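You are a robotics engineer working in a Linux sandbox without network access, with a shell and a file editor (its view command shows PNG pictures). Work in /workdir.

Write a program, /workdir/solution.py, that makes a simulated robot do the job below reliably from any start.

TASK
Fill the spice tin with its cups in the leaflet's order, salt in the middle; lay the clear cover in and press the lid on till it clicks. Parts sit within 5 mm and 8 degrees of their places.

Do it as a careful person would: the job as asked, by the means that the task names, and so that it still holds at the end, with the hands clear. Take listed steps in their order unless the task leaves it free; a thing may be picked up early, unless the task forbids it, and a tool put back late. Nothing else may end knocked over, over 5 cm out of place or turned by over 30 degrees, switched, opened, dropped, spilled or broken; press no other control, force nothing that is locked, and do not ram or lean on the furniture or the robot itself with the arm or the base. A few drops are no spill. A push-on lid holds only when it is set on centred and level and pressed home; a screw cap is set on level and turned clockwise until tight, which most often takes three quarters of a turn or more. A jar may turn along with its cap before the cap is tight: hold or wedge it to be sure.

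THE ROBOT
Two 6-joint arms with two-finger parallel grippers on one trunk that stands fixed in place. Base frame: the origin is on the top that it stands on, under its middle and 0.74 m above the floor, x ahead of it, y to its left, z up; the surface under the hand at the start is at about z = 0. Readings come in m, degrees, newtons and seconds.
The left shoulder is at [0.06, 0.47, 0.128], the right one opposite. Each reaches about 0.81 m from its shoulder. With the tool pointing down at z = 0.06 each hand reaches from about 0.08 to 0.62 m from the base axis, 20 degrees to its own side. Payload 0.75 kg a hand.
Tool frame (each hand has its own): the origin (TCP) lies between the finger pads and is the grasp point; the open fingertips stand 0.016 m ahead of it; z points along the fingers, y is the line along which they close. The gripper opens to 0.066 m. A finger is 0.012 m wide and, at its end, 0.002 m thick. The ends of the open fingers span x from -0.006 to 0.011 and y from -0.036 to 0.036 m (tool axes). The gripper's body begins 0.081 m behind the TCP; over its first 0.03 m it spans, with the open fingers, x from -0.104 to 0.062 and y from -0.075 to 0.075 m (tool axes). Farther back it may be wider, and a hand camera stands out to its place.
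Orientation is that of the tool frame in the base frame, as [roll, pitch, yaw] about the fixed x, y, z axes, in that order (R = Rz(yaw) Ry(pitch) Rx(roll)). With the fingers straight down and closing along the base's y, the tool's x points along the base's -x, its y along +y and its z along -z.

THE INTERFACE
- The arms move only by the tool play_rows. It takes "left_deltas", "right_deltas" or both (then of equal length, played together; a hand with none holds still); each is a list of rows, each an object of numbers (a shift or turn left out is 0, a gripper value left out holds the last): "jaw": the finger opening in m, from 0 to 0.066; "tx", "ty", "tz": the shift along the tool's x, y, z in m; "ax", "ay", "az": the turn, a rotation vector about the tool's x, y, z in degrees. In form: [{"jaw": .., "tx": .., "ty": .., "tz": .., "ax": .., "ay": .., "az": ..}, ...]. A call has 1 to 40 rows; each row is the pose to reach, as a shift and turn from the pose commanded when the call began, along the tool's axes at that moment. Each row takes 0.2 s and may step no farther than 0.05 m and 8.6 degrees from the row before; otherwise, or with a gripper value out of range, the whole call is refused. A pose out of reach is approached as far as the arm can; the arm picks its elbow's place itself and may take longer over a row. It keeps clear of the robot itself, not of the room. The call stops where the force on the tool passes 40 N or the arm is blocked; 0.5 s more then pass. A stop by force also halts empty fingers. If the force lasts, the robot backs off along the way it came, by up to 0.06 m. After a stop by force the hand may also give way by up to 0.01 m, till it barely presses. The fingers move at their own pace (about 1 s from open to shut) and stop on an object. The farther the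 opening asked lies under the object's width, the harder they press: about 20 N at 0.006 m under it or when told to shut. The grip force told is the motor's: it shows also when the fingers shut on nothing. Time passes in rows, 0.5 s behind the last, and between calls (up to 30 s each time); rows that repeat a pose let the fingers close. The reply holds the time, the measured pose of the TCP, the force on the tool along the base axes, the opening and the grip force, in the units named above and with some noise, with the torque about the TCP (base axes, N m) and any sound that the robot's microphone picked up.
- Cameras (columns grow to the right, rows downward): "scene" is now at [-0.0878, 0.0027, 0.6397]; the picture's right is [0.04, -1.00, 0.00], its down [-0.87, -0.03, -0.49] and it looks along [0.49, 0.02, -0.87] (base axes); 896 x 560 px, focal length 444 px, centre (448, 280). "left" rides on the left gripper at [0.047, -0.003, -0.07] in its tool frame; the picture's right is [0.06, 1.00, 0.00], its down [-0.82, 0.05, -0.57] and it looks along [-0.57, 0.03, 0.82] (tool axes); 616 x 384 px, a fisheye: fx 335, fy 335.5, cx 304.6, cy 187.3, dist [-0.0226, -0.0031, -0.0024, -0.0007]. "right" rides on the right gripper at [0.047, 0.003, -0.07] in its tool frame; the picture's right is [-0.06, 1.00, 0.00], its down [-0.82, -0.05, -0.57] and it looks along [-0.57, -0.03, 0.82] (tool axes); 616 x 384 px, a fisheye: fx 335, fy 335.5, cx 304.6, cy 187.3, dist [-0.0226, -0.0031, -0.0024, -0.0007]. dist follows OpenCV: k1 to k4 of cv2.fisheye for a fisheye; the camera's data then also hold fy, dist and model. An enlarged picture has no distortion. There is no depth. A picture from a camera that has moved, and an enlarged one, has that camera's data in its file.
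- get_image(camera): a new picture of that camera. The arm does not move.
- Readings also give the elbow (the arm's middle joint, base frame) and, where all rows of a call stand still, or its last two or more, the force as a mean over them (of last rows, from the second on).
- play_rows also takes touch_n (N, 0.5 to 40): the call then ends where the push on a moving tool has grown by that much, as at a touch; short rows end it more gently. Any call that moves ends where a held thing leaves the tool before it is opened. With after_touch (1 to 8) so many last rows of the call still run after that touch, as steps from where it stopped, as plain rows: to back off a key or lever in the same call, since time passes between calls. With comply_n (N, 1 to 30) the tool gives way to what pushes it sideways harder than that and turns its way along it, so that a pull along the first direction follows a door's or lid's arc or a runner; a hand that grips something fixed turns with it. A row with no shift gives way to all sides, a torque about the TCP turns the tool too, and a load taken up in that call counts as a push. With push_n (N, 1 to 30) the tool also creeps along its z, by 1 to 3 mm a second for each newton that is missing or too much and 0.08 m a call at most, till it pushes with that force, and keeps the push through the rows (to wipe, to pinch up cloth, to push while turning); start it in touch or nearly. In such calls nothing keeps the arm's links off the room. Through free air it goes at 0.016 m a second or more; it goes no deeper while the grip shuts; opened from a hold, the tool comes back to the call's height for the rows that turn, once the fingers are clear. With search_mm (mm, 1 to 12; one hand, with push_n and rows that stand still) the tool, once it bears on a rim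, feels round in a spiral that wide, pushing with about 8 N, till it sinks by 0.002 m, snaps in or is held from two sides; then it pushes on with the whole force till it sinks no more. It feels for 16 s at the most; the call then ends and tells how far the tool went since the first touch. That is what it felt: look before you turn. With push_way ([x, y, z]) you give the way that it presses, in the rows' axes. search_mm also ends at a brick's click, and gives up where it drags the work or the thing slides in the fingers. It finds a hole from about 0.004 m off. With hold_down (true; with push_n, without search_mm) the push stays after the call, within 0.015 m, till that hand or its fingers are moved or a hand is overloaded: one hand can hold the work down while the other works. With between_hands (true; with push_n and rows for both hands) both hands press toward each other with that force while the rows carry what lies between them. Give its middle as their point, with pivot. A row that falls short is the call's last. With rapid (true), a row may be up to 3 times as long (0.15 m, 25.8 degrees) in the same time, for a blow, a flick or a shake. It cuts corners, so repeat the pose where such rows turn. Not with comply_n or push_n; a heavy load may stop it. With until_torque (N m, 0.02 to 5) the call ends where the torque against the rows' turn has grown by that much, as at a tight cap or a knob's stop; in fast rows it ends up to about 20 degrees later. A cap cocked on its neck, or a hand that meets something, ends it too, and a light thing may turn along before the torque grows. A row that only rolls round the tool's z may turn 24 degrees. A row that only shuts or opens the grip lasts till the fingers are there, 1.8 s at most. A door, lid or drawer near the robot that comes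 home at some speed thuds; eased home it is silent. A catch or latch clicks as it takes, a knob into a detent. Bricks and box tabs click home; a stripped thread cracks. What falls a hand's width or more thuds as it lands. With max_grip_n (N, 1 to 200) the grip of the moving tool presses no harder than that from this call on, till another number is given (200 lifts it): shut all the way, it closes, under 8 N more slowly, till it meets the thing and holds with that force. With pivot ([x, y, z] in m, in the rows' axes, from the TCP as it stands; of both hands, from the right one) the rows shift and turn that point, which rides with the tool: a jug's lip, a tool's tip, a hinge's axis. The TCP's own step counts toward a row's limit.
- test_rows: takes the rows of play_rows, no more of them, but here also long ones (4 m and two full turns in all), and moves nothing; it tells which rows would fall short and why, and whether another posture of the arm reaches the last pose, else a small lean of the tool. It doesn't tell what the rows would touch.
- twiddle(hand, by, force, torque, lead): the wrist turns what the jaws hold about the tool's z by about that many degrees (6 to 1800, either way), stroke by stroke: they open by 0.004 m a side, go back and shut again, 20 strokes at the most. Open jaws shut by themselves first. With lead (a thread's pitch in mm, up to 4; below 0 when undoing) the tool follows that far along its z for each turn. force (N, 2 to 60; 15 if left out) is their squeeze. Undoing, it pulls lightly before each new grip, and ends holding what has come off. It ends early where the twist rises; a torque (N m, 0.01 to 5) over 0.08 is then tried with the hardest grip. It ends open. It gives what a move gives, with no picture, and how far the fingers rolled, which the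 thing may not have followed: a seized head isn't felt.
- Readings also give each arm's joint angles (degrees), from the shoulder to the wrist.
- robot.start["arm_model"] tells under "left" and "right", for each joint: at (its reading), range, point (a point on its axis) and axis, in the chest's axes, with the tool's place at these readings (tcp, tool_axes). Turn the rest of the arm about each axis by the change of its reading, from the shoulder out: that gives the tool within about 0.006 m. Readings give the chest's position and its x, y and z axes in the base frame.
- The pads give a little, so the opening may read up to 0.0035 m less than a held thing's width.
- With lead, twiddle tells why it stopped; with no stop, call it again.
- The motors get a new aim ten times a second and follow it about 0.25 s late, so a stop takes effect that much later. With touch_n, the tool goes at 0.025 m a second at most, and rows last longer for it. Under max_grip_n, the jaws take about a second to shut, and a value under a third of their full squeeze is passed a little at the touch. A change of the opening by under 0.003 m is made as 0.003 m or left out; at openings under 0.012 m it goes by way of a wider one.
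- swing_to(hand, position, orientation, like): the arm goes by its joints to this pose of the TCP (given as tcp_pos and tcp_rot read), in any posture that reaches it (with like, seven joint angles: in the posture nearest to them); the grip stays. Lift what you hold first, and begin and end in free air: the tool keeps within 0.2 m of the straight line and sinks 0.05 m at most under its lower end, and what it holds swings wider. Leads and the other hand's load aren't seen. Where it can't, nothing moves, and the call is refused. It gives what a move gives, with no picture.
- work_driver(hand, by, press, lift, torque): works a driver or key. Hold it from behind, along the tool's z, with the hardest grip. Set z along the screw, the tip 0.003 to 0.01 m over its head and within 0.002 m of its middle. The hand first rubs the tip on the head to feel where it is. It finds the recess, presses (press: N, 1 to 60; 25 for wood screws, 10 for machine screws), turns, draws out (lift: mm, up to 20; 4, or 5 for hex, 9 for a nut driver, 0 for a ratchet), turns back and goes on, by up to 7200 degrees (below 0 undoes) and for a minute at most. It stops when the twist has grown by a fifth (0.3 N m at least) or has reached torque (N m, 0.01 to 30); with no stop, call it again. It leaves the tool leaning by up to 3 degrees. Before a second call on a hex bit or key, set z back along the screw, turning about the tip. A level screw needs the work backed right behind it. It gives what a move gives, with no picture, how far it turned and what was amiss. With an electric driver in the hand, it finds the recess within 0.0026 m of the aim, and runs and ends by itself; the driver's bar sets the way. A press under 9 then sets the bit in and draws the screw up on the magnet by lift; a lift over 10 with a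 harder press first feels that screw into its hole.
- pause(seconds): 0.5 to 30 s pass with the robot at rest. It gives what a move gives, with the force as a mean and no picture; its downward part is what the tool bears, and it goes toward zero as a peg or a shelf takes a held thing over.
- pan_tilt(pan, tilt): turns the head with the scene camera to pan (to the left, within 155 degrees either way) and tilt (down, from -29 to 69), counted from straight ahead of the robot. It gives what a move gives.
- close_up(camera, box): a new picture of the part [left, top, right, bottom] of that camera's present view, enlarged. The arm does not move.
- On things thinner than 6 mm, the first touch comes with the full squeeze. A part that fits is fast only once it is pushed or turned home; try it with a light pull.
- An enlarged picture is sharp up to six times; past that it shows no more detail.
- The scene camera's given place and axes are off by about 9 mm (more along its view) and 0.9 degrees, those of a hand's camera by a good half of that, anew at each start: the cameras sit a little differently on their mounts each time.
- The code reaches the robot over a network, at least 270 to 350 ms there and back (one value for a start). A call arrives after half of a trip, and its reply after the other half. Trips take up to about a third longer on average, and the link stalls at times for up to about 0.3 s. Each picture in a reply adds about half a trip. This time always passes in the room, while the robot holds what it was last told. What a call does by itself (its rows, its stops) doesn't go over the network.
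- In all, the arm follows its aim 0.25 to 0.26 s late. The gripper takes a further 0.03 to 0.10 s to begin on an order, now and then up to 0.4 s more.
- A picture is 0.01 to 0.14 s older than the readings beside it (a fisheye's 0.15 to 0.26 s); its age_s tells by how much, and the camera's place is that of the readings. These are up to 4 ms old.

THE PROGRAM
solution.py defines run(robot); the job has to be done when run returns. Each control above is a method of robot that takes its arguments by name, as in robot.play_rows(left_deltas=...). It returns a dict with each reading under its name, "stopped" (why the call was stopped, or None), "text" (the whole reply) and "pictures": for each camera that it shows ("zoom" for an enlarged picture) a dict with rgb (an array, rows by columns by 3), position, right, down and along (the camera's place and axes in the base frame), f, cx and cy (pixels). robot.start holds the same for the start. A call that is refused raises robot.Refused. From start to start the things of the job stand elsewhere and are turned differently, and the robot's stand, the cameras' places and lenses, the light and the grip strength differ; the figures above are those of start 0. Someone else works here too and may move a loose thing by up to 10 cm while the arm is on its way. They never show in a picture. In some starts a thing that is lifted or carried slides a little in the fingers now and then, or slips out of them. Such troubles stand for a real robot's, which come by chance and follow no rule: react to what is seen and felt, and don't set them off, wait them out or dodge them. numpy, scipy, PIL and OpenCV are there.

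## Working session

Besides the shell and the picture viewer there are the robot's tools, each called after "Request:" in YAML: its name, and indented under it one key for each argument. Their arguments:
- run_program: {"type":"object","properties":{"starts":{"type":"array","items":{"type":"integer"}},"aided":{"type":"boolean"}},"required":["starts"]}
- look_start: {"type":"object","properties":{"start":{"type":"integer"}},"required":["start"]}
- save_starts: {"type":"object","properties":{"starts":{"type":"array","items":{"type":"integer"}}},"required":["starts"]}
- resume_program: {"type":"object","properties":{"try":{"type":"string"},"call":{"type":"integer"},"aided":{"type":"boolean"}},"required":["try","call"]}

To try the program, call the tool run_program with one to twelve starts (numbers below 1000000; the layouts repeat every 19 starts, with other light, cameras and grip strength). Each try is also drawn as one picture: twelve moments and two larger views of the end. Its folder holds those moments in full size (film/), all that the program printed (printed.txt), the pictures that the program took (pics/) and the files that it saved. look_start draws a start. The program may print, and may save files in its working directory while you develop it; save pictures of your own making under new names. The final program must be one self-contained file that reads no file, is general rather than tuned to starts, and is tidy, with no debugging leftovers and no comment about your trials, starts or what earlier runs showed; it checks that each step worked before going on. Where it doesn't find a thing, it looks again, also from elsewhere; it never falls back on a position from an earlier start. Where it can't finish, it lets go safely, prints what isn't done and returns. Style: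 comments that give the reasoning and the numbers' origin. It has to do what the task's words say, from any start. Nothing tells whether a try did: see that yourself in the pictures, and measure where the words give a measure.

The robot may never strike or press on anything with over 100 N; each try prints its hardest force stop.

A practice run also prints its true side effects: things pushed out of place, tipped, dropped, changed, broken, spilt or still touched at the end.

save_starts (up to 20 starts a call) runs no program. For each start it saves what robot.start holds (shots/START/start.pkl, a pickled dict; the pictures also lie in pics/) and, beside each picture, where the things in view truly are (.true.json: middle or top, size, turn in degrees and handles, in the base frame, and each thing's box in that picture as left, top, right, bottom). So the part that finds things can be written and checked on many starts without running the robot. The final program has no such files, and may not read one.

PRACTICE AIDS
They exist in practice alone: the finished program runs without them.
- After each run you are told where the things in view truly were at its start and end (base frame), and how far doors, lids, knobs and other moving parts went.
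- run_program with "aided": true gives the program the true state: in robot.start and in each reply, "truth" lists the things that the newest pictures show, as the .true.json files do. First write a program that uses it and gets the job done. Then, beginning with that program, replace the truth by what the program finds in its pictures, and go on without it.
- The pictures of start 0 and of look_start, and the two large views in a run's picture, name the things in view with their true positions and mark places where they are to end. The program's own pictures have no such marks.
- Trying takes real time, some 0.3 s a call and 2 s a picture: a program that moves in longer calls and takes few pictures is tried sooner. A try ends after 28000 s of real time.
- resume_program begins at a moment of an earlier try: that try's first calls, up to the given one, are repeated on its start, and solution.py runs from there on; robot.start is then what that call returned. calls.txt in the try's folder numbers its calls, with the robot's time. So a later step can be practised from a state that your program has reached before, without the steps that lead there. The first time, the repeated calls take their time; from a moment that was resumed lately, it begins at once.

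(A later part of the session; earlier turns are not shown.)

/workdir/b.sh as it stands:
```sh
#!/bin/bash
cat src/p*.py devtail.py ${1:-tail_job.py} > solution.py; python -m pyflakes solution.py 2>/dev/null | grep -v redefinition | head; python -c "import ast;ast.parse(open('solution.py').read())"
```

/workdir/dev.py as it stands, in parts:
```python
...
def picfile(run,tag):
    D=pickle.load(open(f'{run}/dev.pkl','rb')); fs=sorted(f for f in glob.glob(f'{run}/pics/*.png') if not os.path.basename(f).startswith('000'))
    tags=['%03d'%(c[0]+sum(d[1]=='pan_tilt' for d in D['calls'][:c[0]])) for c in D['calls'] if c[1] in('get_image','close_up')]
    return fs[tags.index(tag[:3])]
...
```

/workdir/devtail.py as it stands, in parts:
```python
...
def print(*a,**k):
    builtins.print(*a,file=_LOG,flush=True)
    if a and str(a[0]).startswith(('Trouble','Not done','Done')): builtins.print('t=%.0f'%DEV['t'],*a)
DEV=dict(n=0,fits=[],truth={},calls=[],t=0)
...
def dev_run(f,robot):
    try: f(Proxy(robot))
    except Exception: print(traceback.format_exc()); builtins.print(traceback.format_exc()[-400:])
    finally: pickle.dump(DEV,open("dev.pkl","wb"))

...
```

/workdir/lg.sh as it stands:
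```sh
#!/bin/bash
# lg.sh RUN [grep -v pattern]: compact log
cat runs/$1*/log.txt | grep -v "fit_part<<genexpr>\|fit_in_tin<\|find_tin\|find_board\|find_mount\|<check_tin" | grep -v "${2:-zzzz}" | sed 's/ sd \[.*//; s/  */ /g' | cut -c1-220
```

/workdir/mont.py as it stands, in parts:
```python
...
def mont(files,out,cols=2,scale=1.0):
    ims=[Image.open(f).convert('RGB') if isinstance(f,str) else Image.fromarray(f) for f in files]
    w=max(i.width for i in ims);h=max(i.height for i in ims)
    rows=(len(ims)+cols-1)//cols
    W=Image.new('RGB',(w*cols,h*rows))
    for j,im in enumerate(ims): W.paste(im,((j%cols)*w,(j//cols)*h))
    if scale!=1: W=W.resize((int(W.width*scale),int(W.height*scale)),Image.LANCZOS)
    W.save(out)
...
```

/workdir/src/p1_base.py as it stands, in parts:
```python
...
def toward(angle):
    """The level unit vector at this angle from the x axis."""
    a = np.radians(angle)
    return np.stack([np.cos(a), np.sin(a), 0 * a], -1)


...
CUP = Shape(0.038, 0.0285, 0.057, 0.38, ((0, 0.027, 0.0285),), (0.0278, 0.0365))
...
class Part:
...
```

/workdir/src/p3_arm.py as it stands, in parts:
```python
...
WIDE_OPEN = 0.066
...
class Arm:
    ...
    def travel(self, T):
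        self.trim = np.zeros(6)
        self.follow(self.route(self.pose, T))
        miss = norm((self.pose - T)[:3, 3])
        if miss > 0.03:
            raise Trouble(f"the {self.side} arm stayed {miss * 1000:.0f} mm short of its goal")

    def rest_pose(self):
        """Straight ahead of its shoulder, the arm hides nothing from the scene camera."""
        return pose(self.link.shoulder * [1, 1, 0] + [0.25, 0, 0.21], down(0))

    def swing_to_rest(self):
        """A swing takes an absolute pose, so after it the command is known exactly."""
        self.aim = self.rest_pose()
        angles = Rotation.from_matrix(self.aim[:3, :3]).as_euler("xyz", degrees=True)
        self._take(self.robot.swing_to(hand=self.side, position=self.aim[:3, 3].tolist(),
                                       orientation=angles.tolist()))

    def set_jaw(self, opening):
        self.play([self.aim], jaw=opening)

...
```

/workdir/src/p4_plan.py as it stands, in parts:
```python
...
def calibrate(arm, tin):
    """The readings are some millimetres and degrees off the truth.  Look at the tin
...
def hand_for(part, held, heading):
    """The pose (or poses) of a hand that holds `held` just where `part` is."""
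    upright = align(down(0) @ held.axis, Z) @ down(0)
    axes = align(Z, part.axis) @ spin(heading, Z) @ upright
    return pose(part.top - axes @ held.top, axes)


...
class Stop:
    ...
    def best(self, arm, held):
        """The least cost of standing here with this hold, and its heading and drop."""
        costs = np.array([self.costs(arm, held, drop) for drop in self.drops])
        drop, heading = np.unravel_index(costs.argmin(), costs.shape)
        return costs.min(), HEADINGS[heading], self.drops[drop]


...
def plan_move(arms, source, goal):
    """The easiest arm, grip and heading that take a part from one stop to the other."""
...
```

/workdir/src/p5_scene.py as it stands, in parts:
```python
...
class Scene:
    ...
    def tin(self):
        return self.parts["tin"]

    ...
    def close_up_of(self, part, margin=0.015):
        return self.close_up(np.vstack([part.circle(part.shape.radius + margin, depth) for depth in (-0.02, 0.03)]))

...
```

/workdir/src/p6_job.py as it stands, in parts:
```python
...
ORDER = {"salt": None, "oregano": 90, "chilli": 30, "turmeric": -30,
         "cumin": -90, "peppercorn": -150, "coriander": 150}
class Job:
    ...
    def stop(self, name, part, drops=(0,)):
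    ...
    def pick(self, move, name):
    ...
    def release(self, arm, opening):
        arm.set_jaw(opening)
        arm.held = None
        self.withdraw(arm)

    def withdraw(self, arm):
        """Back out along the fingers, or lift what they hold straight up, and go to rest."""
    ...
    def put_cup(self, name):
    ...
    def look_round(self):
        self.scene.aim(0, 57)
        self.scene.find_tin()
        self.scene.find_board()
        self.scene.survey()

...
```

```bash
cd /workdir && ls; ls runs; grep -il "test_rows" runs/*/calls.txt; for f in $(grep -il "test_rows" runs/*/calls.txt); do d=$(dirname $f); echo == $d; cut -c1-260 $d/printed.txt | head -50; done
```

```text
an1.py
an2.py
an3.py
an4.py
an5.py
an6.py
an7.py
an8.py
an9.py
b.sh
dev.py
devtail.py
devtail_fric.py
ed.py
kin.py
lg.sh
lib0.py
mont.py
pics
runs
shots
solution.py
src
start0
t1.py
t2.py
t3.py
t4.py
t5.py
t6.py
t7.py
t8.py
t9.py
tail_job.py
tail_survey.py
vis0.py
vis1.py
002_start0
003_start0
004_start10
005_start0
006_start0
007_start17
007_start9
008_start17
009_start0
009_start1
009_start2
009_start3
010_start0
011_start0
012_start1
013_start1
014_start0
015_start0
016_start0
017_start0
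018_start1
018_start2
018_start3
runs/006_start0/calls.txt
runs/008_start17/calls.txt
== runs/006_start0
swing      1.7 e [ -1.6   0.5 -18.7] dq [ 0.23  2.32 -0.35 -0.11  0.53  0.53] tau [-0.2  0.1 -1.3 -0.1 -1.1  0. ]
pause      5.6 e [ -1.7   0.1 -18.2] dq [ 0.22  2.13 -0.12 -0.11  0.39  0.52] tau [-0.  -0.2 -1.2  0.  -1.   0. ]
pause      9.4 e [ -1.6  -0.4 -17.5] dq [ 0.18  1.94  0.07 -0.11  0.29  0.48] tau [ 0.1 -0.  -1.   0.1 -0.8  0. ]
pause      13.3 e [ -1.7  -0.3 -16.9] dq [ 0.19  1.94 -0.04 -0.11  0.4   0.6 ] tau [ 0.   0.  -0.7  0.  -0.7 -0. ]
still      14.8 e [ -1.7  -0.4 -16.6] dq [ 0.19  1.83  0.09 -0.11  0.28  0.59] tau [-0.   0.1 -0.6  0.  -0.6  0.1]
still      16.2 e [ -1.7  -0.4 -16.4] dq [ 0.19  1.82  0.06 -0.11  0.31  0.59] tau [-0.1 -0.  -0.7 -0.  -0.6  0. ]
still      17.8 e [ -1.2  -0.7 -15.9] dq [ 0.12  1.81 -0.02 -0.11  0.4   0.52] tau [-0.   0.  -0.6 -0.  -0.6  0. ]
from u     20.0 e [ -1.9  -1.4 -18.3] dq [ 0.12  1.71  0.62 -0.03 -0.03  0.02] tau [ 0.3 -0.4 -1.3  0.1 -0.9 -0. ]
from -u    22.0 e [-1.9 -3.3 -6.2] dq [ 0.04 -0.08  1.33 -0.12 -0.35 -0.15] tau [-0.   0.6  1.1 -0.   0.6  0. ]
from z     24.1 e [-1.1 -2.2 -6.6] dq [-0.01  0.34  0.7  -0.02 -0.03 -0.21] tau [-0.2 -0.7 -0.6 -0.1 -0.1  0. ]
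from -z    26.1 e [ -1.6  -3.1 -10.3] dq [-0.01  0.4   1.3  -0.02 -0.4  -0.21] tau [ 0.7  0.4  0.8  0.3  0.5 -0. ]
from v     28.1 e [ 0.1 -1.5 -7.2] dq [-0.09  0.56  0.44 -0.01 -0.1   0.01] tau [ 0.2 -0.4 -0.2  0.1  0.1  0. ]
from -v    30.2 e [ 0.6 -0.7 -9.3] dq [-0.09  1.07 -0.04 -0.03  0.16 -0.39] tau [-0.2 -0.8 -0.8 -0.1 -0.3 -0. ]
from u     32.3 e [  0.7  -0.3 -16.9] dq [-0.07  2.24 -0.56 -0.05  0.62 -0.27] tau [-0.1 -0.1 -1.3 -0.1 -1.1  0. ]
from -u    34.4 e [-0.9 -2.9 -6.2] dq [-0.07  0.13  0.98 -0.02 -0.2  -0.27] tau [-0.5  0.6  1.2 -0.2  0.7 -0. ]
from z     36.5 e [ 0.1 -1.  -6. ] dq [-0.06  0.56  0.2  -0.02  0.04 -0.26] tau [-0.3 -0.6 -0.4 -0.2  0.  -0. ]
from -z    38.6 e [ -0.5  -2.4 -13.2] dq [-0.08  0.9   1.01 -0.03 -0.41 -0.28] tau [ 0.   0.2  0.6 -0.   0.3  0. ]
from v     40.6 e [ -1.   -1.4 -11. ] dq [ 0.02  0.92  0.55 -0.02 -0.07  0.03] tau [ 0.1 -0.1 -0.6  0.  -0.5 -0. ]
from -v    42.7 e [-0.2 -0.7 -9.6] dq [-0.01  0.89  0.33 -0.02 -0.12 -0.41] tau [-0.3 -0.4 -0.3 -0.2 -0.  -0. ]
pause      46.6 e [-0.3 -0.7 -9.8] dq [-0.    0.97  0.24 -0.03 -0.01 -0.4 ] tau [ 0.  -0.1 -0.1 -0.   0.   0. ]
pause      50.5 e [ -0.3  -0.7 -10. ] dq [-0.    0.97  0.27 -0.02 -0.04 -0.3 ] tau [ 0.  -0.1 -0.1  0.  -0.1 -0. ]
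swing      51.5 e [ -0.3  -0.8 -10. ] dq [-0.01  0.95  0.31 -0.02 -0.06 -0.31] tau [ 0.1  0.1 -0.1  0.  -0.1 -0. ]
down3      52.6 e [-0.4 -0.9 -8.9] dq [-0.    0.91  0.16 -0.02  0.13 -0.3 ] tau [-0.1 -0.2 -0.7 -0.  -0.5  0. ]
down3      53.6 e [-0.3 -0.9 -7.7] dq [-0.01  0.83  0.07 -0.02  0.2  -0.31] tau [ 0.  -0.7 -0.9 -0.  -0.4  0. ]
down3      54.6 e [-0.4 -1.2 -7.6] dq [-0.02  0.77  0.16 -0.02  0.17 -0.32] tau [ 0.2 -0.3 -0.5  0.1 -0.2 -0. ]
down3      55.7 e [-0.1 -0.8 -6.7] dq [-0.03  0.79 -0.06 -0.02  0.27 -0.33] tau [ 0.1 -0.3 -0.4  0.1 -0.1  0. ]
down3      56.7 e [-0.1 -0.6 -6. ] dq [-0.02  0.74 -0.11 -0.02  0.27 -0.32] tau [-0.5 -0.3 -0.4 -0.2 -0.2 -0. ]
down3      57.8 e [ 0.  -0.4 -5.4] dq [-0.02  0.71 -0.16 -0.02  0.26 -0.31] tau [ 0.2 -0.4 -0.7  0.1 -0.4 -0. ]
down3      58.8 e [ 0.  -0.3 -4.6] dq [-0.01  0.63 -0.19 -0.01  0.26 -0.31] tau [-0.3 -0.5 -0.5 -0.1 -0.2 -0. ]
down3      59.9 e [ 0.1 -0.4 -4.3] dq [-0.03  0.54 -0.09 -0.01  0.15 -0.33] tau [-0.3 -1.1 -0.7 -0.1  0.   0. ]
up3        61.0 e [-0.2 -0.9 -7.5] dq [-0.03  0.65  0.34 -0.02 -0.19 -0.32] tau [-0.4  0.5  0.8 -0.1  0.4  0.1]
up3        62.0 e [ -1.   -2.  -10.2] dq [-0.01  0.73  0.73 -0.02 -0.26 -0.31] tau [-0.1 -0.2  0.4 -0.1  0.4 -0. ]
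up3        63.0 e [ -1.1  -2.6 -11.7] dq [-0.03  0.86  0.79 -0.03 -0.16 -0.33] tau [ 0.6  0.7  1.1  0.2  0.6 -0. ]
up3        64.2 e [ -1.1  -2.2 -11. ] dq [-0.01  0.82  0.72 -0.03 -0.15 -0.31] tau [ 0.2  0.3  0.7  0.1  0.4 -0. ]
up3        65.3 e [ -1.5  -2.7 -13.5] dq [ 0.    0.88  1.11 -0.03 -0.39 -0.3 ] tau [-0.3  0.4  0.9 -0.1  0.5 -0. ]
up3        66.3 e [ -0.9  -2.  -11.8] dq [-0.02  0.95  0.66 -0.03 -0.11 -0.31] tau [-0.1  0.5  1.2 -0.1  0.8 -0. ]
up3        67.4 e [ -0.9  -2.  -12.9] dq [-0.02  0.95  0.86 -0.03 -0.32 -0.31] tau [ 0.1  0.8  1.2  0.   0.7 -0. ]
up3        68.4 e [ -1.1  -2.6 -14.5] dq [-0.03  0.98  1.13 -0.04 -0.41 -0.33] tau [-0.3  0.3  0.7 -0.1  0.4  0. ]
right hand would fall short: row 2 (row 2: the arm is stretched; short by 0.238 m and 0.0 degrees; no clear posture reaches the last pose from here)
== runs/008_start17
0.05 0.06 -0.16 ["right hand would fall short: row 1 (row 1: the arm would meet the robot's body; short by 0.077 m and 5.0 degrees; no clear posture reaches the last po", "right hand would fall short: row 1 (row 1: the arm would meet the robot's body; short by
0.05 0.06 -0.12 ["right hand would fall short: row 1 (row 1: the arm would meet the robot's body; short by 0.086 m and 6.0 degrees; no clear posture reaches the last po", "right hand would fall short: row 1 (row 1: the arm would meet the robot's body; short by
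0.05 0.12 -0.08 ["right hand would fall short: row 1 (row 1: the arm would meet the robot's body; short by 0.035 m and 3.0 degrees; no clear posture reaches the last po", "right hand would fall short: row 1 (row 1: the arm would meet the robot's body; short by
0.05 0.14 -0.03 ["right hand would fall short: row 1 (row 1: the arm would meet the robot's body; short by 0.029 m and 2.0 degrees; no clear posture reaches the last po", "right hand would fall short: row 1 (row 1: the arm would meet the robot's body; short by
0.05 0.14 0.0 ["right hand would fall short: row 1 (row 1: the arm would meet the robot's body; short by 0.038 m and 3.0 degrees; no clear posture reaches the last po", "right hand would fall short: row 1 (row 1: the arm would meet the robot's body; short by 0
0.05 0.175 0.0 ['every row is in reach', 'every row is in reach']
0.05 0.175 0.045 ["right hand would fall short: row 1 (row 1: the arm would meet the robot's body; short by 0.008 m and 1.0 degrees; no clear posture reaches the last po", "right hand would fall short: row 1 (row 1: the arm would meet the robot's body; short b
0.05 0.2 0.045 ['every row is in reach', 'every row is in reach']
0.05 0.23 0.045 ['every row is in reach', 'every row is in reach']
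0.05 0.26 0.045 ['every row is in reach', 'every row is in reach']
0.05 0.22 0.055 ['every row is in reach', 'every row is in reach']
0.05 0.16 -0.005 ["right hand would fall short: row 1 (row 1: the arm would meet the robot's body; short by 0.011 m and 1.0 degrees; no clear posture reaches the last po", "right hand would fall short: row 1 (row 1: the arm would meet the robot's body; short b
0.05 0.16 0.03 ["right hand would fall short: row 1 (row 1: the arm would meet the robot's body; short by 0.024 m and 2.0 degrees; no clear posture reaches the last po", "right hand would fall short: row 1 (row 1: the arm would meet the robot's body; short by 
0.05 0.15 -0.38 ["right hand would fall short: row 1 (row 1: the arm would meet the robot's body; short by 0.022 m and 2.0 degrees; no clear posture reaches the last po", "right hand would fall short: row 1 (row 1: the arm would meet the robot's body; short by
0.05 0.2 -0.42 ["right hand would fall short: row 1 (row 1: the arm would meet the robot's body; short by 0.028 m and 2.0 degrees; no clear posture reaches the last po", 'every row is in reach']
0.15 0.06 -0.16 ["right hand would fall short: row 1 (row 1: the arm would meet the robot's body; short by 0.071 m and 6.0 degrees; no clear posture reaches the last po", "right hand would fall short: row 1 (row 1: the arm would meet the robot's body; short by
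0.15 0.06 -0.12 ["right hand would fall short: row 1 (row 1: the arm would meet the robot's body; short by 0.08 m and 6.0 degrees; no clear posture reaches the last pos", "right hand would fall short: row 1 (row 1: the arm would meet the robot's body; short by
0.15 0.12 -0.08 ["right hand would fall short: row 1 (row 1: the arm would meet the robot's body; short by 0.032 m and 3.0 degrees; no clear posture reaches the last po", "right hand would fall short: row 1 (row 1: the arm would meet the robot's body; short by
0.15 0.14 -0.03 ["right hand would fall short: row 1 (row 1: the arm would meet the robot's body; short by 0.025 m and 2.0 degrees; no clear posture reaches the last po", "right hand would fall short: row 1 (row 1: the arm would meet the robot's body; short by
0.15 0.14 0.0 ["right hand would fall short: row 1 (row 1: the arm would meet the robot's body; short by 0.037 m and 3.0 degrees; no clear posture reaches the last po", "right hand would fall short: row 1 (row 1: the arm would meet the robot's body; short by 0
0.15 0.175 0.0 ['every row is in reach', 'every row is in reach']
0.15 0.175 0.045 ["right hand would fall short: row 1 (row 1: the arm would meet the robot's body; short by 0.007 m and 1.0 degrees; no clear posture reaches the last po", "right hand would fall short: row 1 (row 1: the arm would meet the robot's body; short b
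0.15 0.2 0.045 ['every row is in reach', 'every row is in reach']
0.15 0.23 0.045 ['every row is in reach', 'every row is in reach']
0.15 0.26 0.045 ['every row is in reach', 'every row is in reach']
0.15 0.22 0.055 ['every row is in reach', 'every row is in reach']
0.15 0.16 -0.005 ["right hand would fall short: row 1 (row 1: the arm would meet the robot's body; short by 0.01 m and 1.0 degrees; no clear posture reaches the last pos", "right hand would fall short: row 1 (row 1: the arm would meet the robot's body; short b
0.15 0.16 0.03 ["right hand would fall short: row 1 (row 1: the arm would meet the robot's body; short by 0.022 m and 2.0 degrees; no clear posture reaches the last po", "right hand would fall short: row 1 (row 1: the arm would meet the robot's body; short by 
0.15 0.15 -0.38 ['every row is in reach', 'every row is in reach']
0.15 0.2 -0.42 ['every row is in reach', 'every row is in reach']
[0.175, 0.045, 0.15] it found no way there; nothing moved
 t 28.9 cmd [0.2   0.045 0.15 ] err mm [-0.6 -1.7 -8.2] deg [-1.   0.3  0.4] q [74.8 39.3  0.  47.1  0.1 94.7 -2.6] F [-2.2 -4.7 -1.6] op 0.0659 None []
 t 30.4 cmd [0.175 0.    0.15 ] err mm [  1.   -0.5 -17.1] deg [-2.1  0.6  0.2] q [76.1 27.9  0.  68.4  0.1 85.9 -1.1] F [0.7 4.  0.1] op 0.0659 None []
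 t 31.6 cmd [0.175 0.045 0.15 ] err mm [  0.5 -27.3  -7.2] deg [-0.8  0.3  0.1] q [76.6 30.7  0.  61.8  0.1 88.4 -0.5] F [-0.2 -4.7 -1.1] op 0.0659 None []
r as the arm can: row 2 (row 2: the arm would meet the robot's body; short by 0.024 m and 0.0 degrees)
right joints allow a turn about the tool's z of: [170.0, -170.0]
chest position: [-0.0, 0.0002, 0.1281]
chest axes: [[1.0, 0.0, 0.0], [0.0, 1.0, 0.0], [0.0, 0.0, 1.0]]
head pan, tilt: [-12.9, 60.8]
```

```bash
cd /workdir && ./lg.sh 018_start2 | tail -45
```

```text
place -45.0 0.004 0.9495542075271348
 fit 174_left check_hold<_c q 0.63 shift [-0.1 0.1 -0. ] turn [-0.1 -0. -0.3]
 held turmeric [0.4 0. 1.1] axis [-19.4 -0.1] op 0.0559
 fit 174_left sight_tin<measured q 0.54 shift [-0.5 2.9 1. ] turn [-0.3 -0. 0.4]
 step[173] z 113.9 err r,t,z [-0.7 -4.3 0.9] rot [-0.2 0.1 -0.4] way [ 1. -1. 1.] trim [ 0.23 -0.08 -0.01] bend 67
 step[174] z 104.8 err r,t,z [-0.8 0.9 -0.2] rot [-0.1 0.2 0.1] way [ 1. -1. 1.] trim [ 0.15 -0.08 0.01] bend 67
 step[175] z 99.5 err r,t,z [-0.4 -0.7 -1.6] rot [ 0. -0.1 -0.1] way [ 0. -1. 1.] trim [ 0.05 -0.12 -0.27] bend 67
 fit 178_left check_hold<_c q 0.64 shift [-0. 0. 0.] turn [ 0.1 -0. -0.5]
 held turmeric [0.4 0. 1.1] axis [-19.4 -0.2] op 0.0559
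 fit 178_left sight_tin<measured q 0.53 shift [-0.6 3.5 1.1] turn [-0.2 -0.1 0.3]
 step[177] z 98.6 err r,t,z [-2. -1.3 -2.7] rot [ 0. 0.4 -0.1] way [ 1. -1. -1.] trim [ 0.09 -0.13 -0.29] bend 68
 step[178] z 99.8 err r,t,z [-0.4 -1.4 -1.4] rot [-0. 0.3 -0.2] way [ 1. -1. -1.] trim [ 0.18 -0.04 -0.27] bend 67
 step[179] z 100.5 err r,t,z [-0.1 -0.4 -0.7] rot [-0.1 0.2 0. ] way [ 1. -1. -1.] trim [ 0.19 0.03 -0.23] bend 67
 step[180] z 88.5 err r,t,z [-1.5 -0.8 0. ] rot [-0.1 -0. -0. ] way [ 0. -1. 1.] trim [ 0.03 -0.16 -0.31] bend 69
 step[181] z 75.1 err r,t,z [-1.1 -1. -1.4] rot [-0.1 -0. -0.2] way [ 0. -1. 1.] trim [ 0.05 -0.25 -0.64] bend 70
 step[182] z 65.1 err r,t,z [ 0.1 -1. 0.4] rot [-0.1 0.1 -0.3] way [ 0. -1. 1.] trim [ 0.08 -0.24 -0.56] bend 70
 step[183] z 61.5 err r,t,z [-0.3 -1.1 1.2] rot [-0.1 0.1 -0.4] way [ 0. -1. 1.] trim [ 0.1 -0.31 -0.52] bend 71
 step[184] z 59.1 err r,t,z [-0.8 -0.4 -1.2] rot [-0.1 0.3 0. ] way [ 0. -1. 1.] trim [ 0.12 -0.26 -0.54] bend 71
left 0.0028334836523181035
 step[186] z 83.2 err r,t,z [ 1.1 -2.7 1.5] rot [-0.2 -0.3 -0.3] way [-1. 1. 1.] trim [ 0.13 -0.02 -0.42] bend 71
 step[187] z 117.6 err r,t,z [-0.4 -0.2 1.6] rot [ 0.1 -0. 0. ] way [-1. 1. 1.] trim [ 0.16 -0.11 -0.38] bend 72
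 TRUE tin [0.32 0.045 0.043] | salt r1 a45.0 z35 t0 | turm r57 a-29.2 z35 t0 | chil r58 a31.0 z35 t0 | oreg r61 a91.9 z35 t0
 SEEN salt r0.9 a61.8 z54.0 t0 | oreg r60.8 a91.0 z54.0 t0 | chil r58.5 a29.5 z54.0 t0 | turm r57.7 a-31.2 z54.0 t0
cumin left Grip(lean=35, ahead=0, depth=0.01) -70.0 2.8838733593707526
 fit 195_left fit_part<sight q 0.52 shift [1.2 6.4 1.2] turn [-0. -0.2 0. ]
 step[194] z 79.4 err r,t,z [-2.2 -2. -0.9] rot [-0.2 0.3 -0.5] way [ 1. -1. -1.] trim [ 0.03 -0.12 -0.31] bend 53
 fit 197_left fit_part<sight q 0.50 shift [-0. 0.2 -0.1] turn [ 0.1 -0.1 0. ]
 step[196] z 60.2 err r,t,z [-0.3 -1.8 0.2] rot [ 0.2 -0.1 -0.4] way [-1. -1. -1.] trim [ 0.09 -0.16 -0.34] bend 49
 step[197] z 54.3 err r,t,z [-1.1 0.3 0.2] rot [-0.1 0.1 0.1] way [-0. -1. -1.] trim [-0.02 -0.29 -0.57] bend 48
 step[198] z 52.1 err r,t,z [-0.2 -2.5 0.5] rot [-0. 0.1 -0.2] way [-1. -1. -1.] trim [ 0.13 -0.29 -0.49] bend 47
 step[199] z 52.3 err r,t,z [ 0.5 -1.7 0.8] rot [-0.2 -0.4 -0.4] way [ 1. -1. -1.] trim [ 0.02 -0.31 -0.53] bend 47
 step[200] z 51.3 err r,t,z [-0.3 -1.1 -0.3] rot [-0.1 0. -0.4] way [ 0. -1. -1.] trim [ 0.01 -0.28 -0.52] bend 47
 step[202] z 75.7 err r,t,z [-0.4 -0.2 -0.6] rot [0. 0.3 0.1] way [ 0. 1. -1.] trim [ 0.04 0.07 -0.39] bend 45
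 fit 205_left check_hold<_c q 0.59 shift [-0.8 -0.5 0.3] turn [-0.1 -0.1 -2.4]
 held cumin [-2.3 0.1 2.2] axis [-32.9 -0. ] op 0.0552
place -115.0 0.004 0.8176214013219183
 [205] stopped in row 11 (left hand): the held thing left the tool; the commanded pose is now the measured one
Trouble: the left arm was stopped in row 11 (left hand): the held thing left the tool; the commanded pose is now the measured one
 step[206] z 153.5 err r,t,z [ 4.2 2.5 -7.1] rot [0.3 0.5 0.5] way [ 1. 1. -1.] trim [-0.1 0.72 0.43] bend 65
 step[207] z 178.2 err r,t,z [ 0.8 2.3 -4.2] rot [-0.1 0.1 0.3] way [ 1. 1. -1.] trim [-0.27 0.85 0.14] bend 64
Trouble: the cumin was not found
Trouble: the cumin was not found
Trouble: the cumin was not found
Trouble: the cumin was not found
Trouble: the cumin was not found
```

```bash
cd /workdir && ls runs/018_start2/pics | grep png | tail -12; python - <<'EOF'
from dev import *
D=pickle.load(open('runs/018_start2/dev.pkl','rb'))
print(D['truth']['cumin cup'])
fs=sorted(glob.glob('runs/018_start2/pics/*.png'))
mont([fs[-1]],'pics/a.png',1,1.0)
for r in ('017_start0','018_start2','018_start3','016_start0','015_start0'):
    D=pickle.load(open(f'runs/{r}/dev.pkl','rb'))
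    print(r)
    t0=None
    for n,name,kw,rep in D['calls']:
        if name=='play_rows':
            side='left' if 'left_deltas' in kw else 'right'
            rows=kw[side+'_deltas']
            if rows[0].get('jaw')==0: t0=rep['t']; n0=n; print('  grip',n,rep['t'],side,end=';')
            if rep['stopped']: print('\n  STOP',n,'dt %.1f'%(rep['t']-t0),'calls',n-n0,len(rows),rep['stopped'][:60],rep[side+'_tcp_pos'])
    print()
EOF
```

```text
271_zoom.png
272_zoom.png
273_zoom.png
274_zoom.png
275_zoom.png
277_scene.png
278_zoom.png
279_zoom.png
280_zoom.png
281_zoom.png
282_zoom.png
283_zoom.png
{'name': 'cumin cup', 'centre': [0.311, -0.01, 0.044], 'size': [0.057, 0.057, 0.038], 'yaw': -90.0, 'tilt': 89, 'foot_top_z': [0.004, 0.084]}
017_start0
  grip 46 108.4 right;  grip 74 160.8 right;  grip 107 214.4 right;  grip 139 265.4 left;  grip 168 316.9 right;  grip 197 368.8 left;  grip 226 419.2 left;
  STOP 250 dt 37.2 calls 24 4 stopped in row 4 (left hand): the held thing left the tool;  [0.2399, 0.1847, 0.1158]
  grip 292 532.0 left;  grip 325 587.7 right;  grip 370 658.7 left;  grip 400 705.1 right;
018_start2
  grip 45 96.7 right;
  STOP 48 dt 4.4 calls 3 6 stopped in row 6 (right hand): the held thing left the tool; [0.1583, -0.1945, 0.1384]
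  grip 68 134.8 right;  grip 103 188.9 right;  grip 134 240.2 left;  grip 167 295.4 left;  grip 201 351.7 left;
  STOP 205 dt 7.6 calls 4 11 stopped in row 11 (left hand): the held thing left the tool; [0.3194, 0.006, 0.1475]

018_start3
  grip 46 93.8 right;  grip 75 140.9 right;  grip 103 188.4 right;  grip 132 234.6 left;  grip 161 285.6 right;  grip 191 337.6 right;  grip 229 397.3 right;  grip 257 443.5 left;  grip 283 484.8 right;
016_start0
  grip 46 107.2 right;
  STOP 49 dt 3.9 calls 3 6 stopped in row 5 (right hand): the held thing left the tool; [0.1745, -0.2433, 0.1408]
  grip 70 147.8 right;  grip 99 196.7 right;  grip 105 206.9 right;  grip 107 208.6 right;  grip 136 251.7 right;  grip 142 260.9 right;  grip 144 262.5 right;  grip 172 305.7 right;  grip 178 315.1 right;  grip 180 316.8 right;  grip 208 359.4 right;  grip 214 368.8 right;  grip 216 370.3 right;  grip 245 414.1 right;  grip 255 427.9 right;  grip 257 429.5 right;
015_start0
  grip 46 107.6 right;  grip 75 158.7 right;  grip 108 211.6 right;
  STOP 111 dt 2.8 calls 3 5 stopped in row 1 (right hand): the held thing left the tool; [0.4736, 0.0036, 0.0818]
```

View /workdir/pics/a.png

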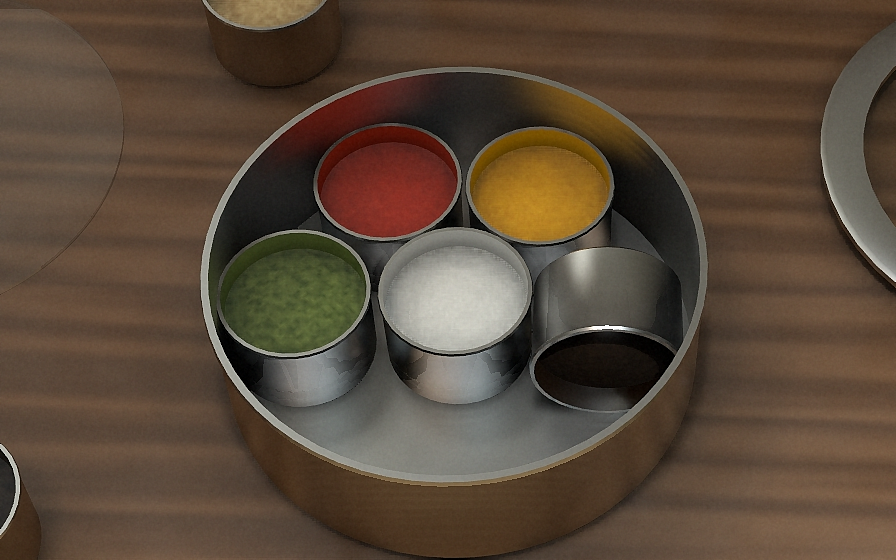

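```bash
cd /workdir
cat > tail_drop.py <<'EOF'
def _go(robot):
    job=Job(robot)
    for arm in job.arms: arm.swing_to_rest()
    job.look_round()
    for arm in job.arms:
        calibrate(arm, job.scene.tin); arm.travel(arm.rest_pose())
    rng=np.random.default_rng(int(abs(robot.start['left_tcp_pos'][0])*1e4))
    for k,name in enumerate(ORDER):
      try:
        if k<1: job.put_cup(name); continue
        part=job.scene.parts[name]
        r=[0,0.072,0.095,0.084,0.105,0.09,0.03][k]
        place=Part(CUP,job.scene.tin.top*[1,1,0]+r*toward(ORDER[name])+[0,0,0.14],Z)
        goal=job.stop(name,place); goal.above=place
        move=plan_move(job.arms,job.stop(name,part),goal)
        job.pick(move,name); arm=move.arm
        _,h,_=goal.best(arm,arm.held)
        arm.travel(hand_for(place,arm.held,h))
        job.release(arm,WIDE_OPEN)
        v=job.scene.close_up_of(job.scene.tin,0.1)
        print('DROP',name,r,v.tag,DEV['truth'].get(name+' cup'))
        DEV.setdefault('views',[]).append((v.tag,v.place,name,dict(DEV['truth']),job.scene.tin.top))
      except Trouble as t:
        print('Trouble',t)
        for arm in job.arms:
            arm.set_jaw(WIDE_OPEN); arm.held=None; job.withdraw(arm)
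def run(robot): dev_run(_go,robot)
EOF
./b.sh tail_drop.py
```

```text
(no output)
```

Request:
run_program:
  starts: [3,4]
  aided: true

```text
start 3: the program ran to its end; ended at 346 s after 187 calls; force stops 0; side effects: none; picture: runs/019_start3/film.png
truly, at the start (base frame, m): round spice tin middle [0.32, -0.055, 0.043], turned -90.0 degrees; salt cup middle [0.172, -0.336, 0.019], turned 89.0 degrees; turmeric cup middle [0.163, 0.196, 0.019], turned 29.0 degrees; chilli cup middle [0.477, -0.055, 0.031], turned -90.0 degrees; oregano cup middle [0.22, -0.212, 0.031], turned 122.0 degrees; coriander cup middle [0.477, 0.033, 0.031], turned -90.0 degrees; peppercorn cup middle [0.163, 0.084, 0.019], turned 121.0 degrees; cumin cup middle [0.477, -0.143, 0.031], turned -90.0 degrees; clear cover middle [0.374, 0.21, 0.021], turned -171.0 degrees; spice tin lid middle [0.413, -0.287, 0.029], turned -90.0 degrees; dark wooden board middle [0.365, -0.055, 0.006], turned -90.0 degrees; spice tin leaflet middle [0.629, -0.069, 0.133], turned -90.0 degrees; red napkin middle [0.356, 0.435, 0.021], its own corners [[0.315, 0.455, 0.001], [0.341, 0.335, 0.003], [0.331, 0.495, 0.03], [0.366, 0.523, 0.001]], 20% lying open
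truly, at the end (base frame, m): round spice tin middle [0.319, -0.055, 0.043], turned -90.0 degrees; salt cup middle [0.319, -0.061, 0.035], turned 43.0 degrees; turmeric cup middle [0.367, -0.083, 0.044], turned 60.0 degrees; chilli cup middle [0.418, -0.006, 0.04], turned -64.0 degrees; oregano cup middle [0.33, 0.002, 0.035], turned 158.0 degrees; coriander cup middle [0.261, -0.04, 0.044], turned -121.0 degrees; peppercorn cup middle [0.138, -0.143, 0.019], turned 111.0 degrees; cumin cup middle [0.312, -0.174, 0.044], turned -148.0 degrees; clear cover middle [0.374, 0.21, 0.021], turned -172.0 degrees; spice tin lid middle [0.413, -0.287, 0.029], turned -90.0 degrees; red napkin middle [0.356, 0.435, 0.021], its own corners [[0.315, 0.455, 0.001], [0.341, 0.335, 0.003], [0.331, 0.495, 0.03], [0.366, 0.523, 0.001]], 20% lying open; red tape gun middle [0.159, 0.716, 0.029], turned 10.0 degrees

start 4: the program ran to its end; ended at 355 s after 170 calls; force stops 0; side effects: none; picture: runs/019_start4/film.png
truly, at the start (base frame, m): round spice tin middle [0.27, -0.005, 0.043], turned -90.0 degrees; salt cup middle [0.144, -0.311, 0.026], turned -161.0 degrees; turmeric cup middle [0.232, 0.189, 0.031], turned 174.0 degrees; chilli cup middle [0.427, -0.054, 0.031], turned -13.0 degrees; oregano cup middle [0.185, -0.224, 0.031], turned 89.0 degrees; coriander cup middle [0.427, 0.083, 0.031], turned -90.0 degrees; peppercorn cup middle [0.122, 0.247, 0.019], turned 33.0 degrees; cumin cup middle [0.4, -0.176, 0.031], turned -108.0 degrees; clear cover middle [0.363, 0.227, 0.021], turned -90.0 degrees; spice tin lid middle [0.342, -0.33, 0.029], turned -99.0 degrees; dark wooden board middle [0.315, -0.005, 0.006], turned -90.0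 degrees; spice tin leaflet middle [0.575, -0.005, 0.133], turned -90.0 degrees; red napkin middle [0.306, 0.485, 0.021], its own corners [[0.265, 0.505, 0.001], [0.291, 0.385, 0.003], [0.281, 0.545, 0.03], [0.316, 0.573, 0.001]], 20% lying open
truly, at the end (base frame, m): round spice tin middle [0.27, -0.005, 0.043], turned -90.0 degrees; salt cup middle [0.26, -0.006, 0.035], turned 66.0 degrees; turmeric cup middle [0.319, -0.038, 0.035], turned -136.0 degrees; chilli cup middle [0.384, 0.063, 0.04], turned 127.0 degrees; oregano cup middle [0.271, 0.055, 0.035], turned 120.0 degrees; coriander cup middle [0.427, 0.083, 0.031], turned -90.0 degrees; peppercorn cup middle [-0.019, 0.229, 0.028], turned -65.0 degrees; cumin cup middle [0.267, -0.126, 0.04], turned -173.0 degrees; clear cover middle [0.363, 0.227, 0.021], turned -90.0 degrees; spice tin lid middle [0.342, -0.33, 0.029], turned -99.0 degrees; red napkin middle [0.306, 0.485, 0.021], its own corners [[0.265, 0.505, 0.001], [0.291, 0.385, 0.003], [0.281, 0.545, 0.03], [0.316, 0.573, 0.001]], 20% lying open; red tape gun middle [0.109, 0.766, 0.029], turned 10.0 degrees
t=342 Trouble the fingers did not get down round the coriander
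```

```bash
cd /workdir; grep -h "DROP\|Trouble" runs/019*/log.txt | cut -c1-200; python - <<'EOF'
from dev import *
ims=[]
for r in sorted(glob.glob('runs/019*')):
    D=pickle.load(open(r+'/dev.pkl','rb'))
    for v in (D['views'][2],D['views'][-1]): ims.append(picfile(r,v[0]))
mont(ims,'pics/a.png',2,1.0)
EOF
```

```text
DROP oregano 0.072 088_zoom {'name': 'oregano cup', 'centre': [0.33, 0.002, 0.035], 'size': [0.057, 0.057, 0.038], 'yaw': 158.0, 'tilt': 0, 'foot_top_z': [0.016, 0.054]}
DROP chilli 0.095 107_zoom {'name': 'chilli cup', 'centre': [0.418, -0.005, 0.04], 'size': [0.057, 0.057, 0.038], 'yaw': -67.0, 'tilt': 90, 'foot_top_z': [0.005, 0.074]}
DROP turmeric 0.084 125_zoom {'name': 'turmeric cup', 'centre': [0.368, -0.083, 0.044], 'size': [0.057, 0.057, 0.038], 'yaw': 60.0, 'tilt': 88, 'foot_top_z': [0.008, 0.08]}
DROP cumin 0.105 143_zoom {'name': 'cumin cup', 'centre': [0.312, -0.174, 0.044], 'size': [0.057, 0.057, 0.038], 'yaw': -147.0, 'tilt': 64, 'foot_top_z': [0.001, 0.087]}
DROP peppercorn 0.09 165_zoom {'name': 'peppercorn cup', 'centre': [0.138, -0.143, 0.019], 'size': [0.057, 0.057, 0.038], 'yaw': 111.0, 'tilt': 180, 'foot_top_z': [0.0, 0.038]}
DROP coriander 0.03 188_zoom {'name': 'coriander cup', 'centre': [0.261, -0.04, 0.044], 'size': [0.057, 0.057, 0.038], 'yaw': -121.0, 'tilt': 88, 'foot_top_z': [0.004, 0.084]}
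DROP oregano 0.072 085_zoom {'name': 'oregano cup', 'centre': [0.271, 0.055, 0.035], 'size': [0.057, 0.057, 0.038], 'yaw': 120.0, 'tilt': 0, 'foot_top_z': [0.016, 0.054]}
DROP chilli 0.095 104_zoom {'name': 'chilli cup', 'centre': [0.379, 0.068, 0.04], 'size': [0.057, 0.057, 0.038], 'yaw': -27.0, 'tilt': 88, 'foot_top_z': [0.01, 0.071]}
DROP turmeric 0.084 122_zoom {'name': 'turmeric cup', 'centre': [0.319, -0.038, 0.035], 'size': [0.057, 0.057, 0.038], 'yaw': -136.0, 'tilt': 0, 'foot_top_z': [0.016, 0.054]}
DROP cumin 0.105 140_zoom {'name': 'cumin cup', 'centre': [0.267, -0.126, 0.04], 'size': [0.057, 0.057, 0.038], 'yaw': -173.0, 'tilt': 88, 'foot_top_z': [0.0, 0.081]}
DROP peppercorn 0.09 158_zoom {'name': 'peppercorn cup', 'centre': [-0.019, 0.229, 0.028], 'size': [0.057, 0.057, 0.038], 'yaw': -65.0, 'tilt': 88, 'foot_top_z': [-0.012, 0.069]}
Trouble the fingers did not get down round the coriander
```

View /workdir/pics/a.png

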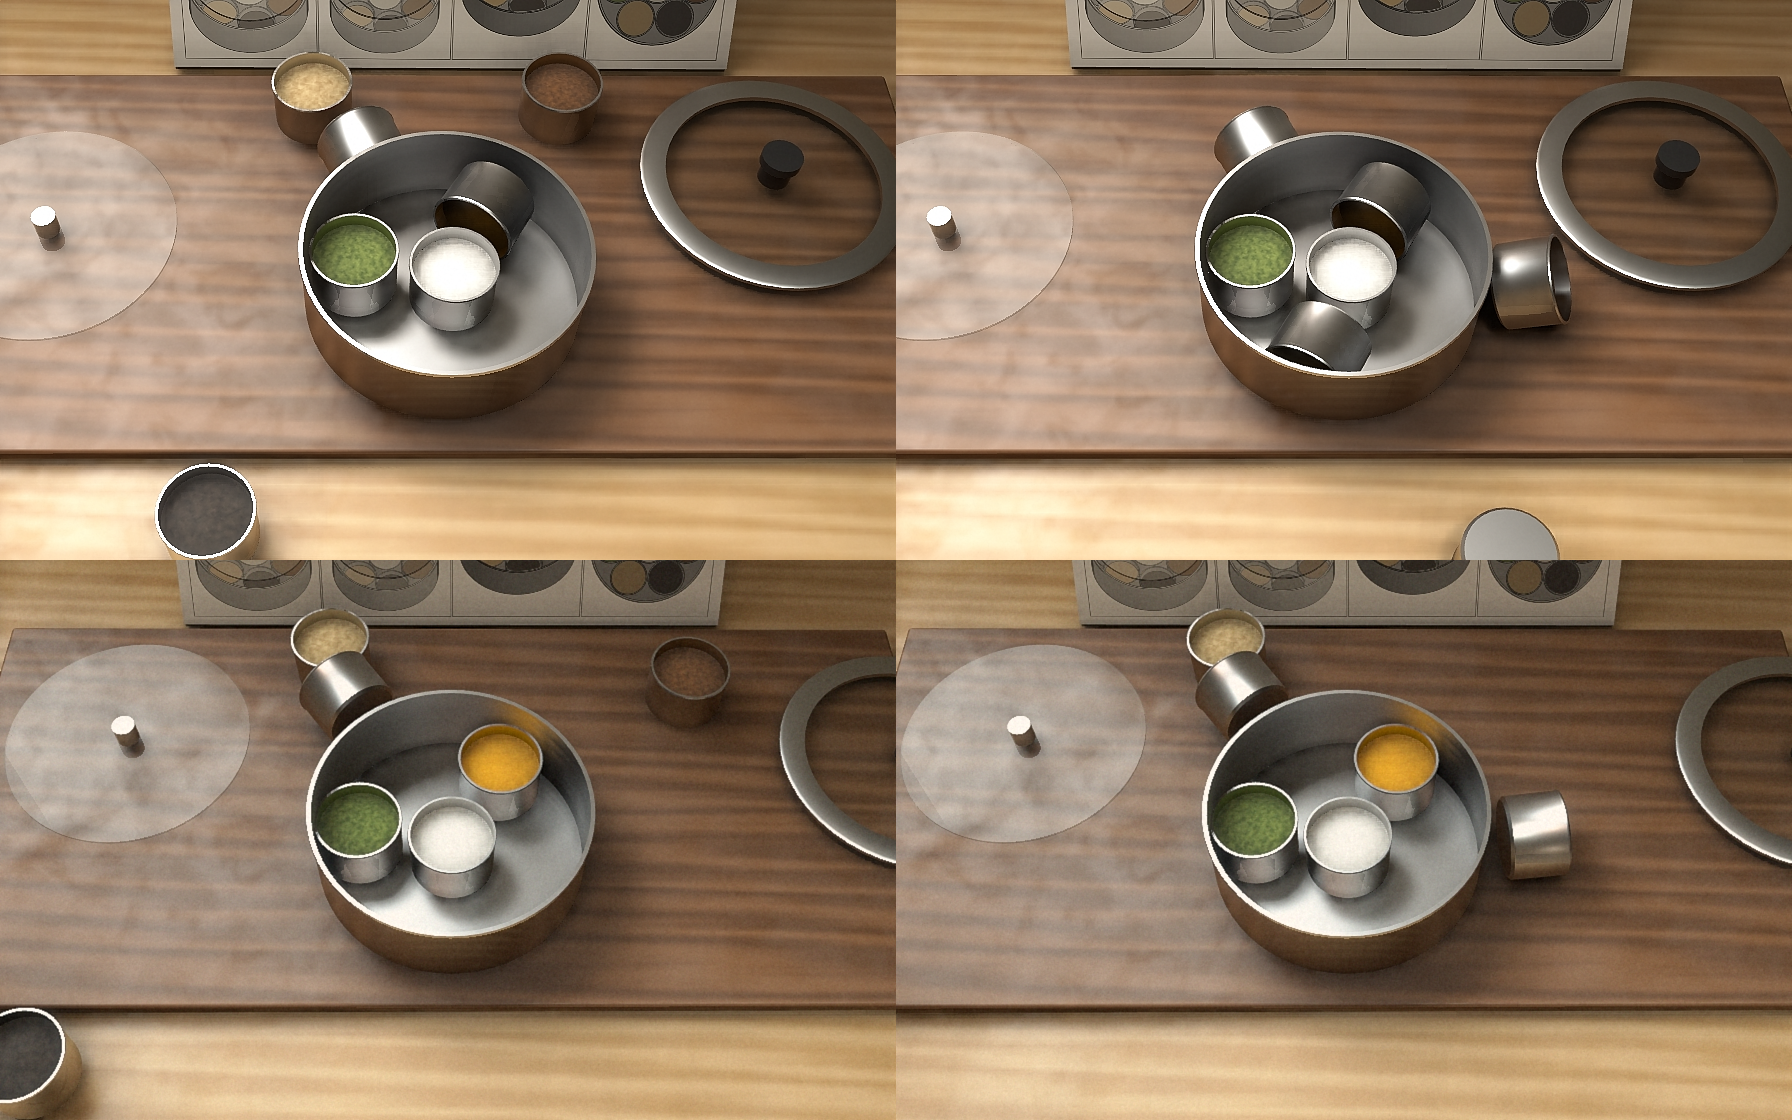

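```bash
cd /workdir && ./b.sh
```

```text
(no output)
```

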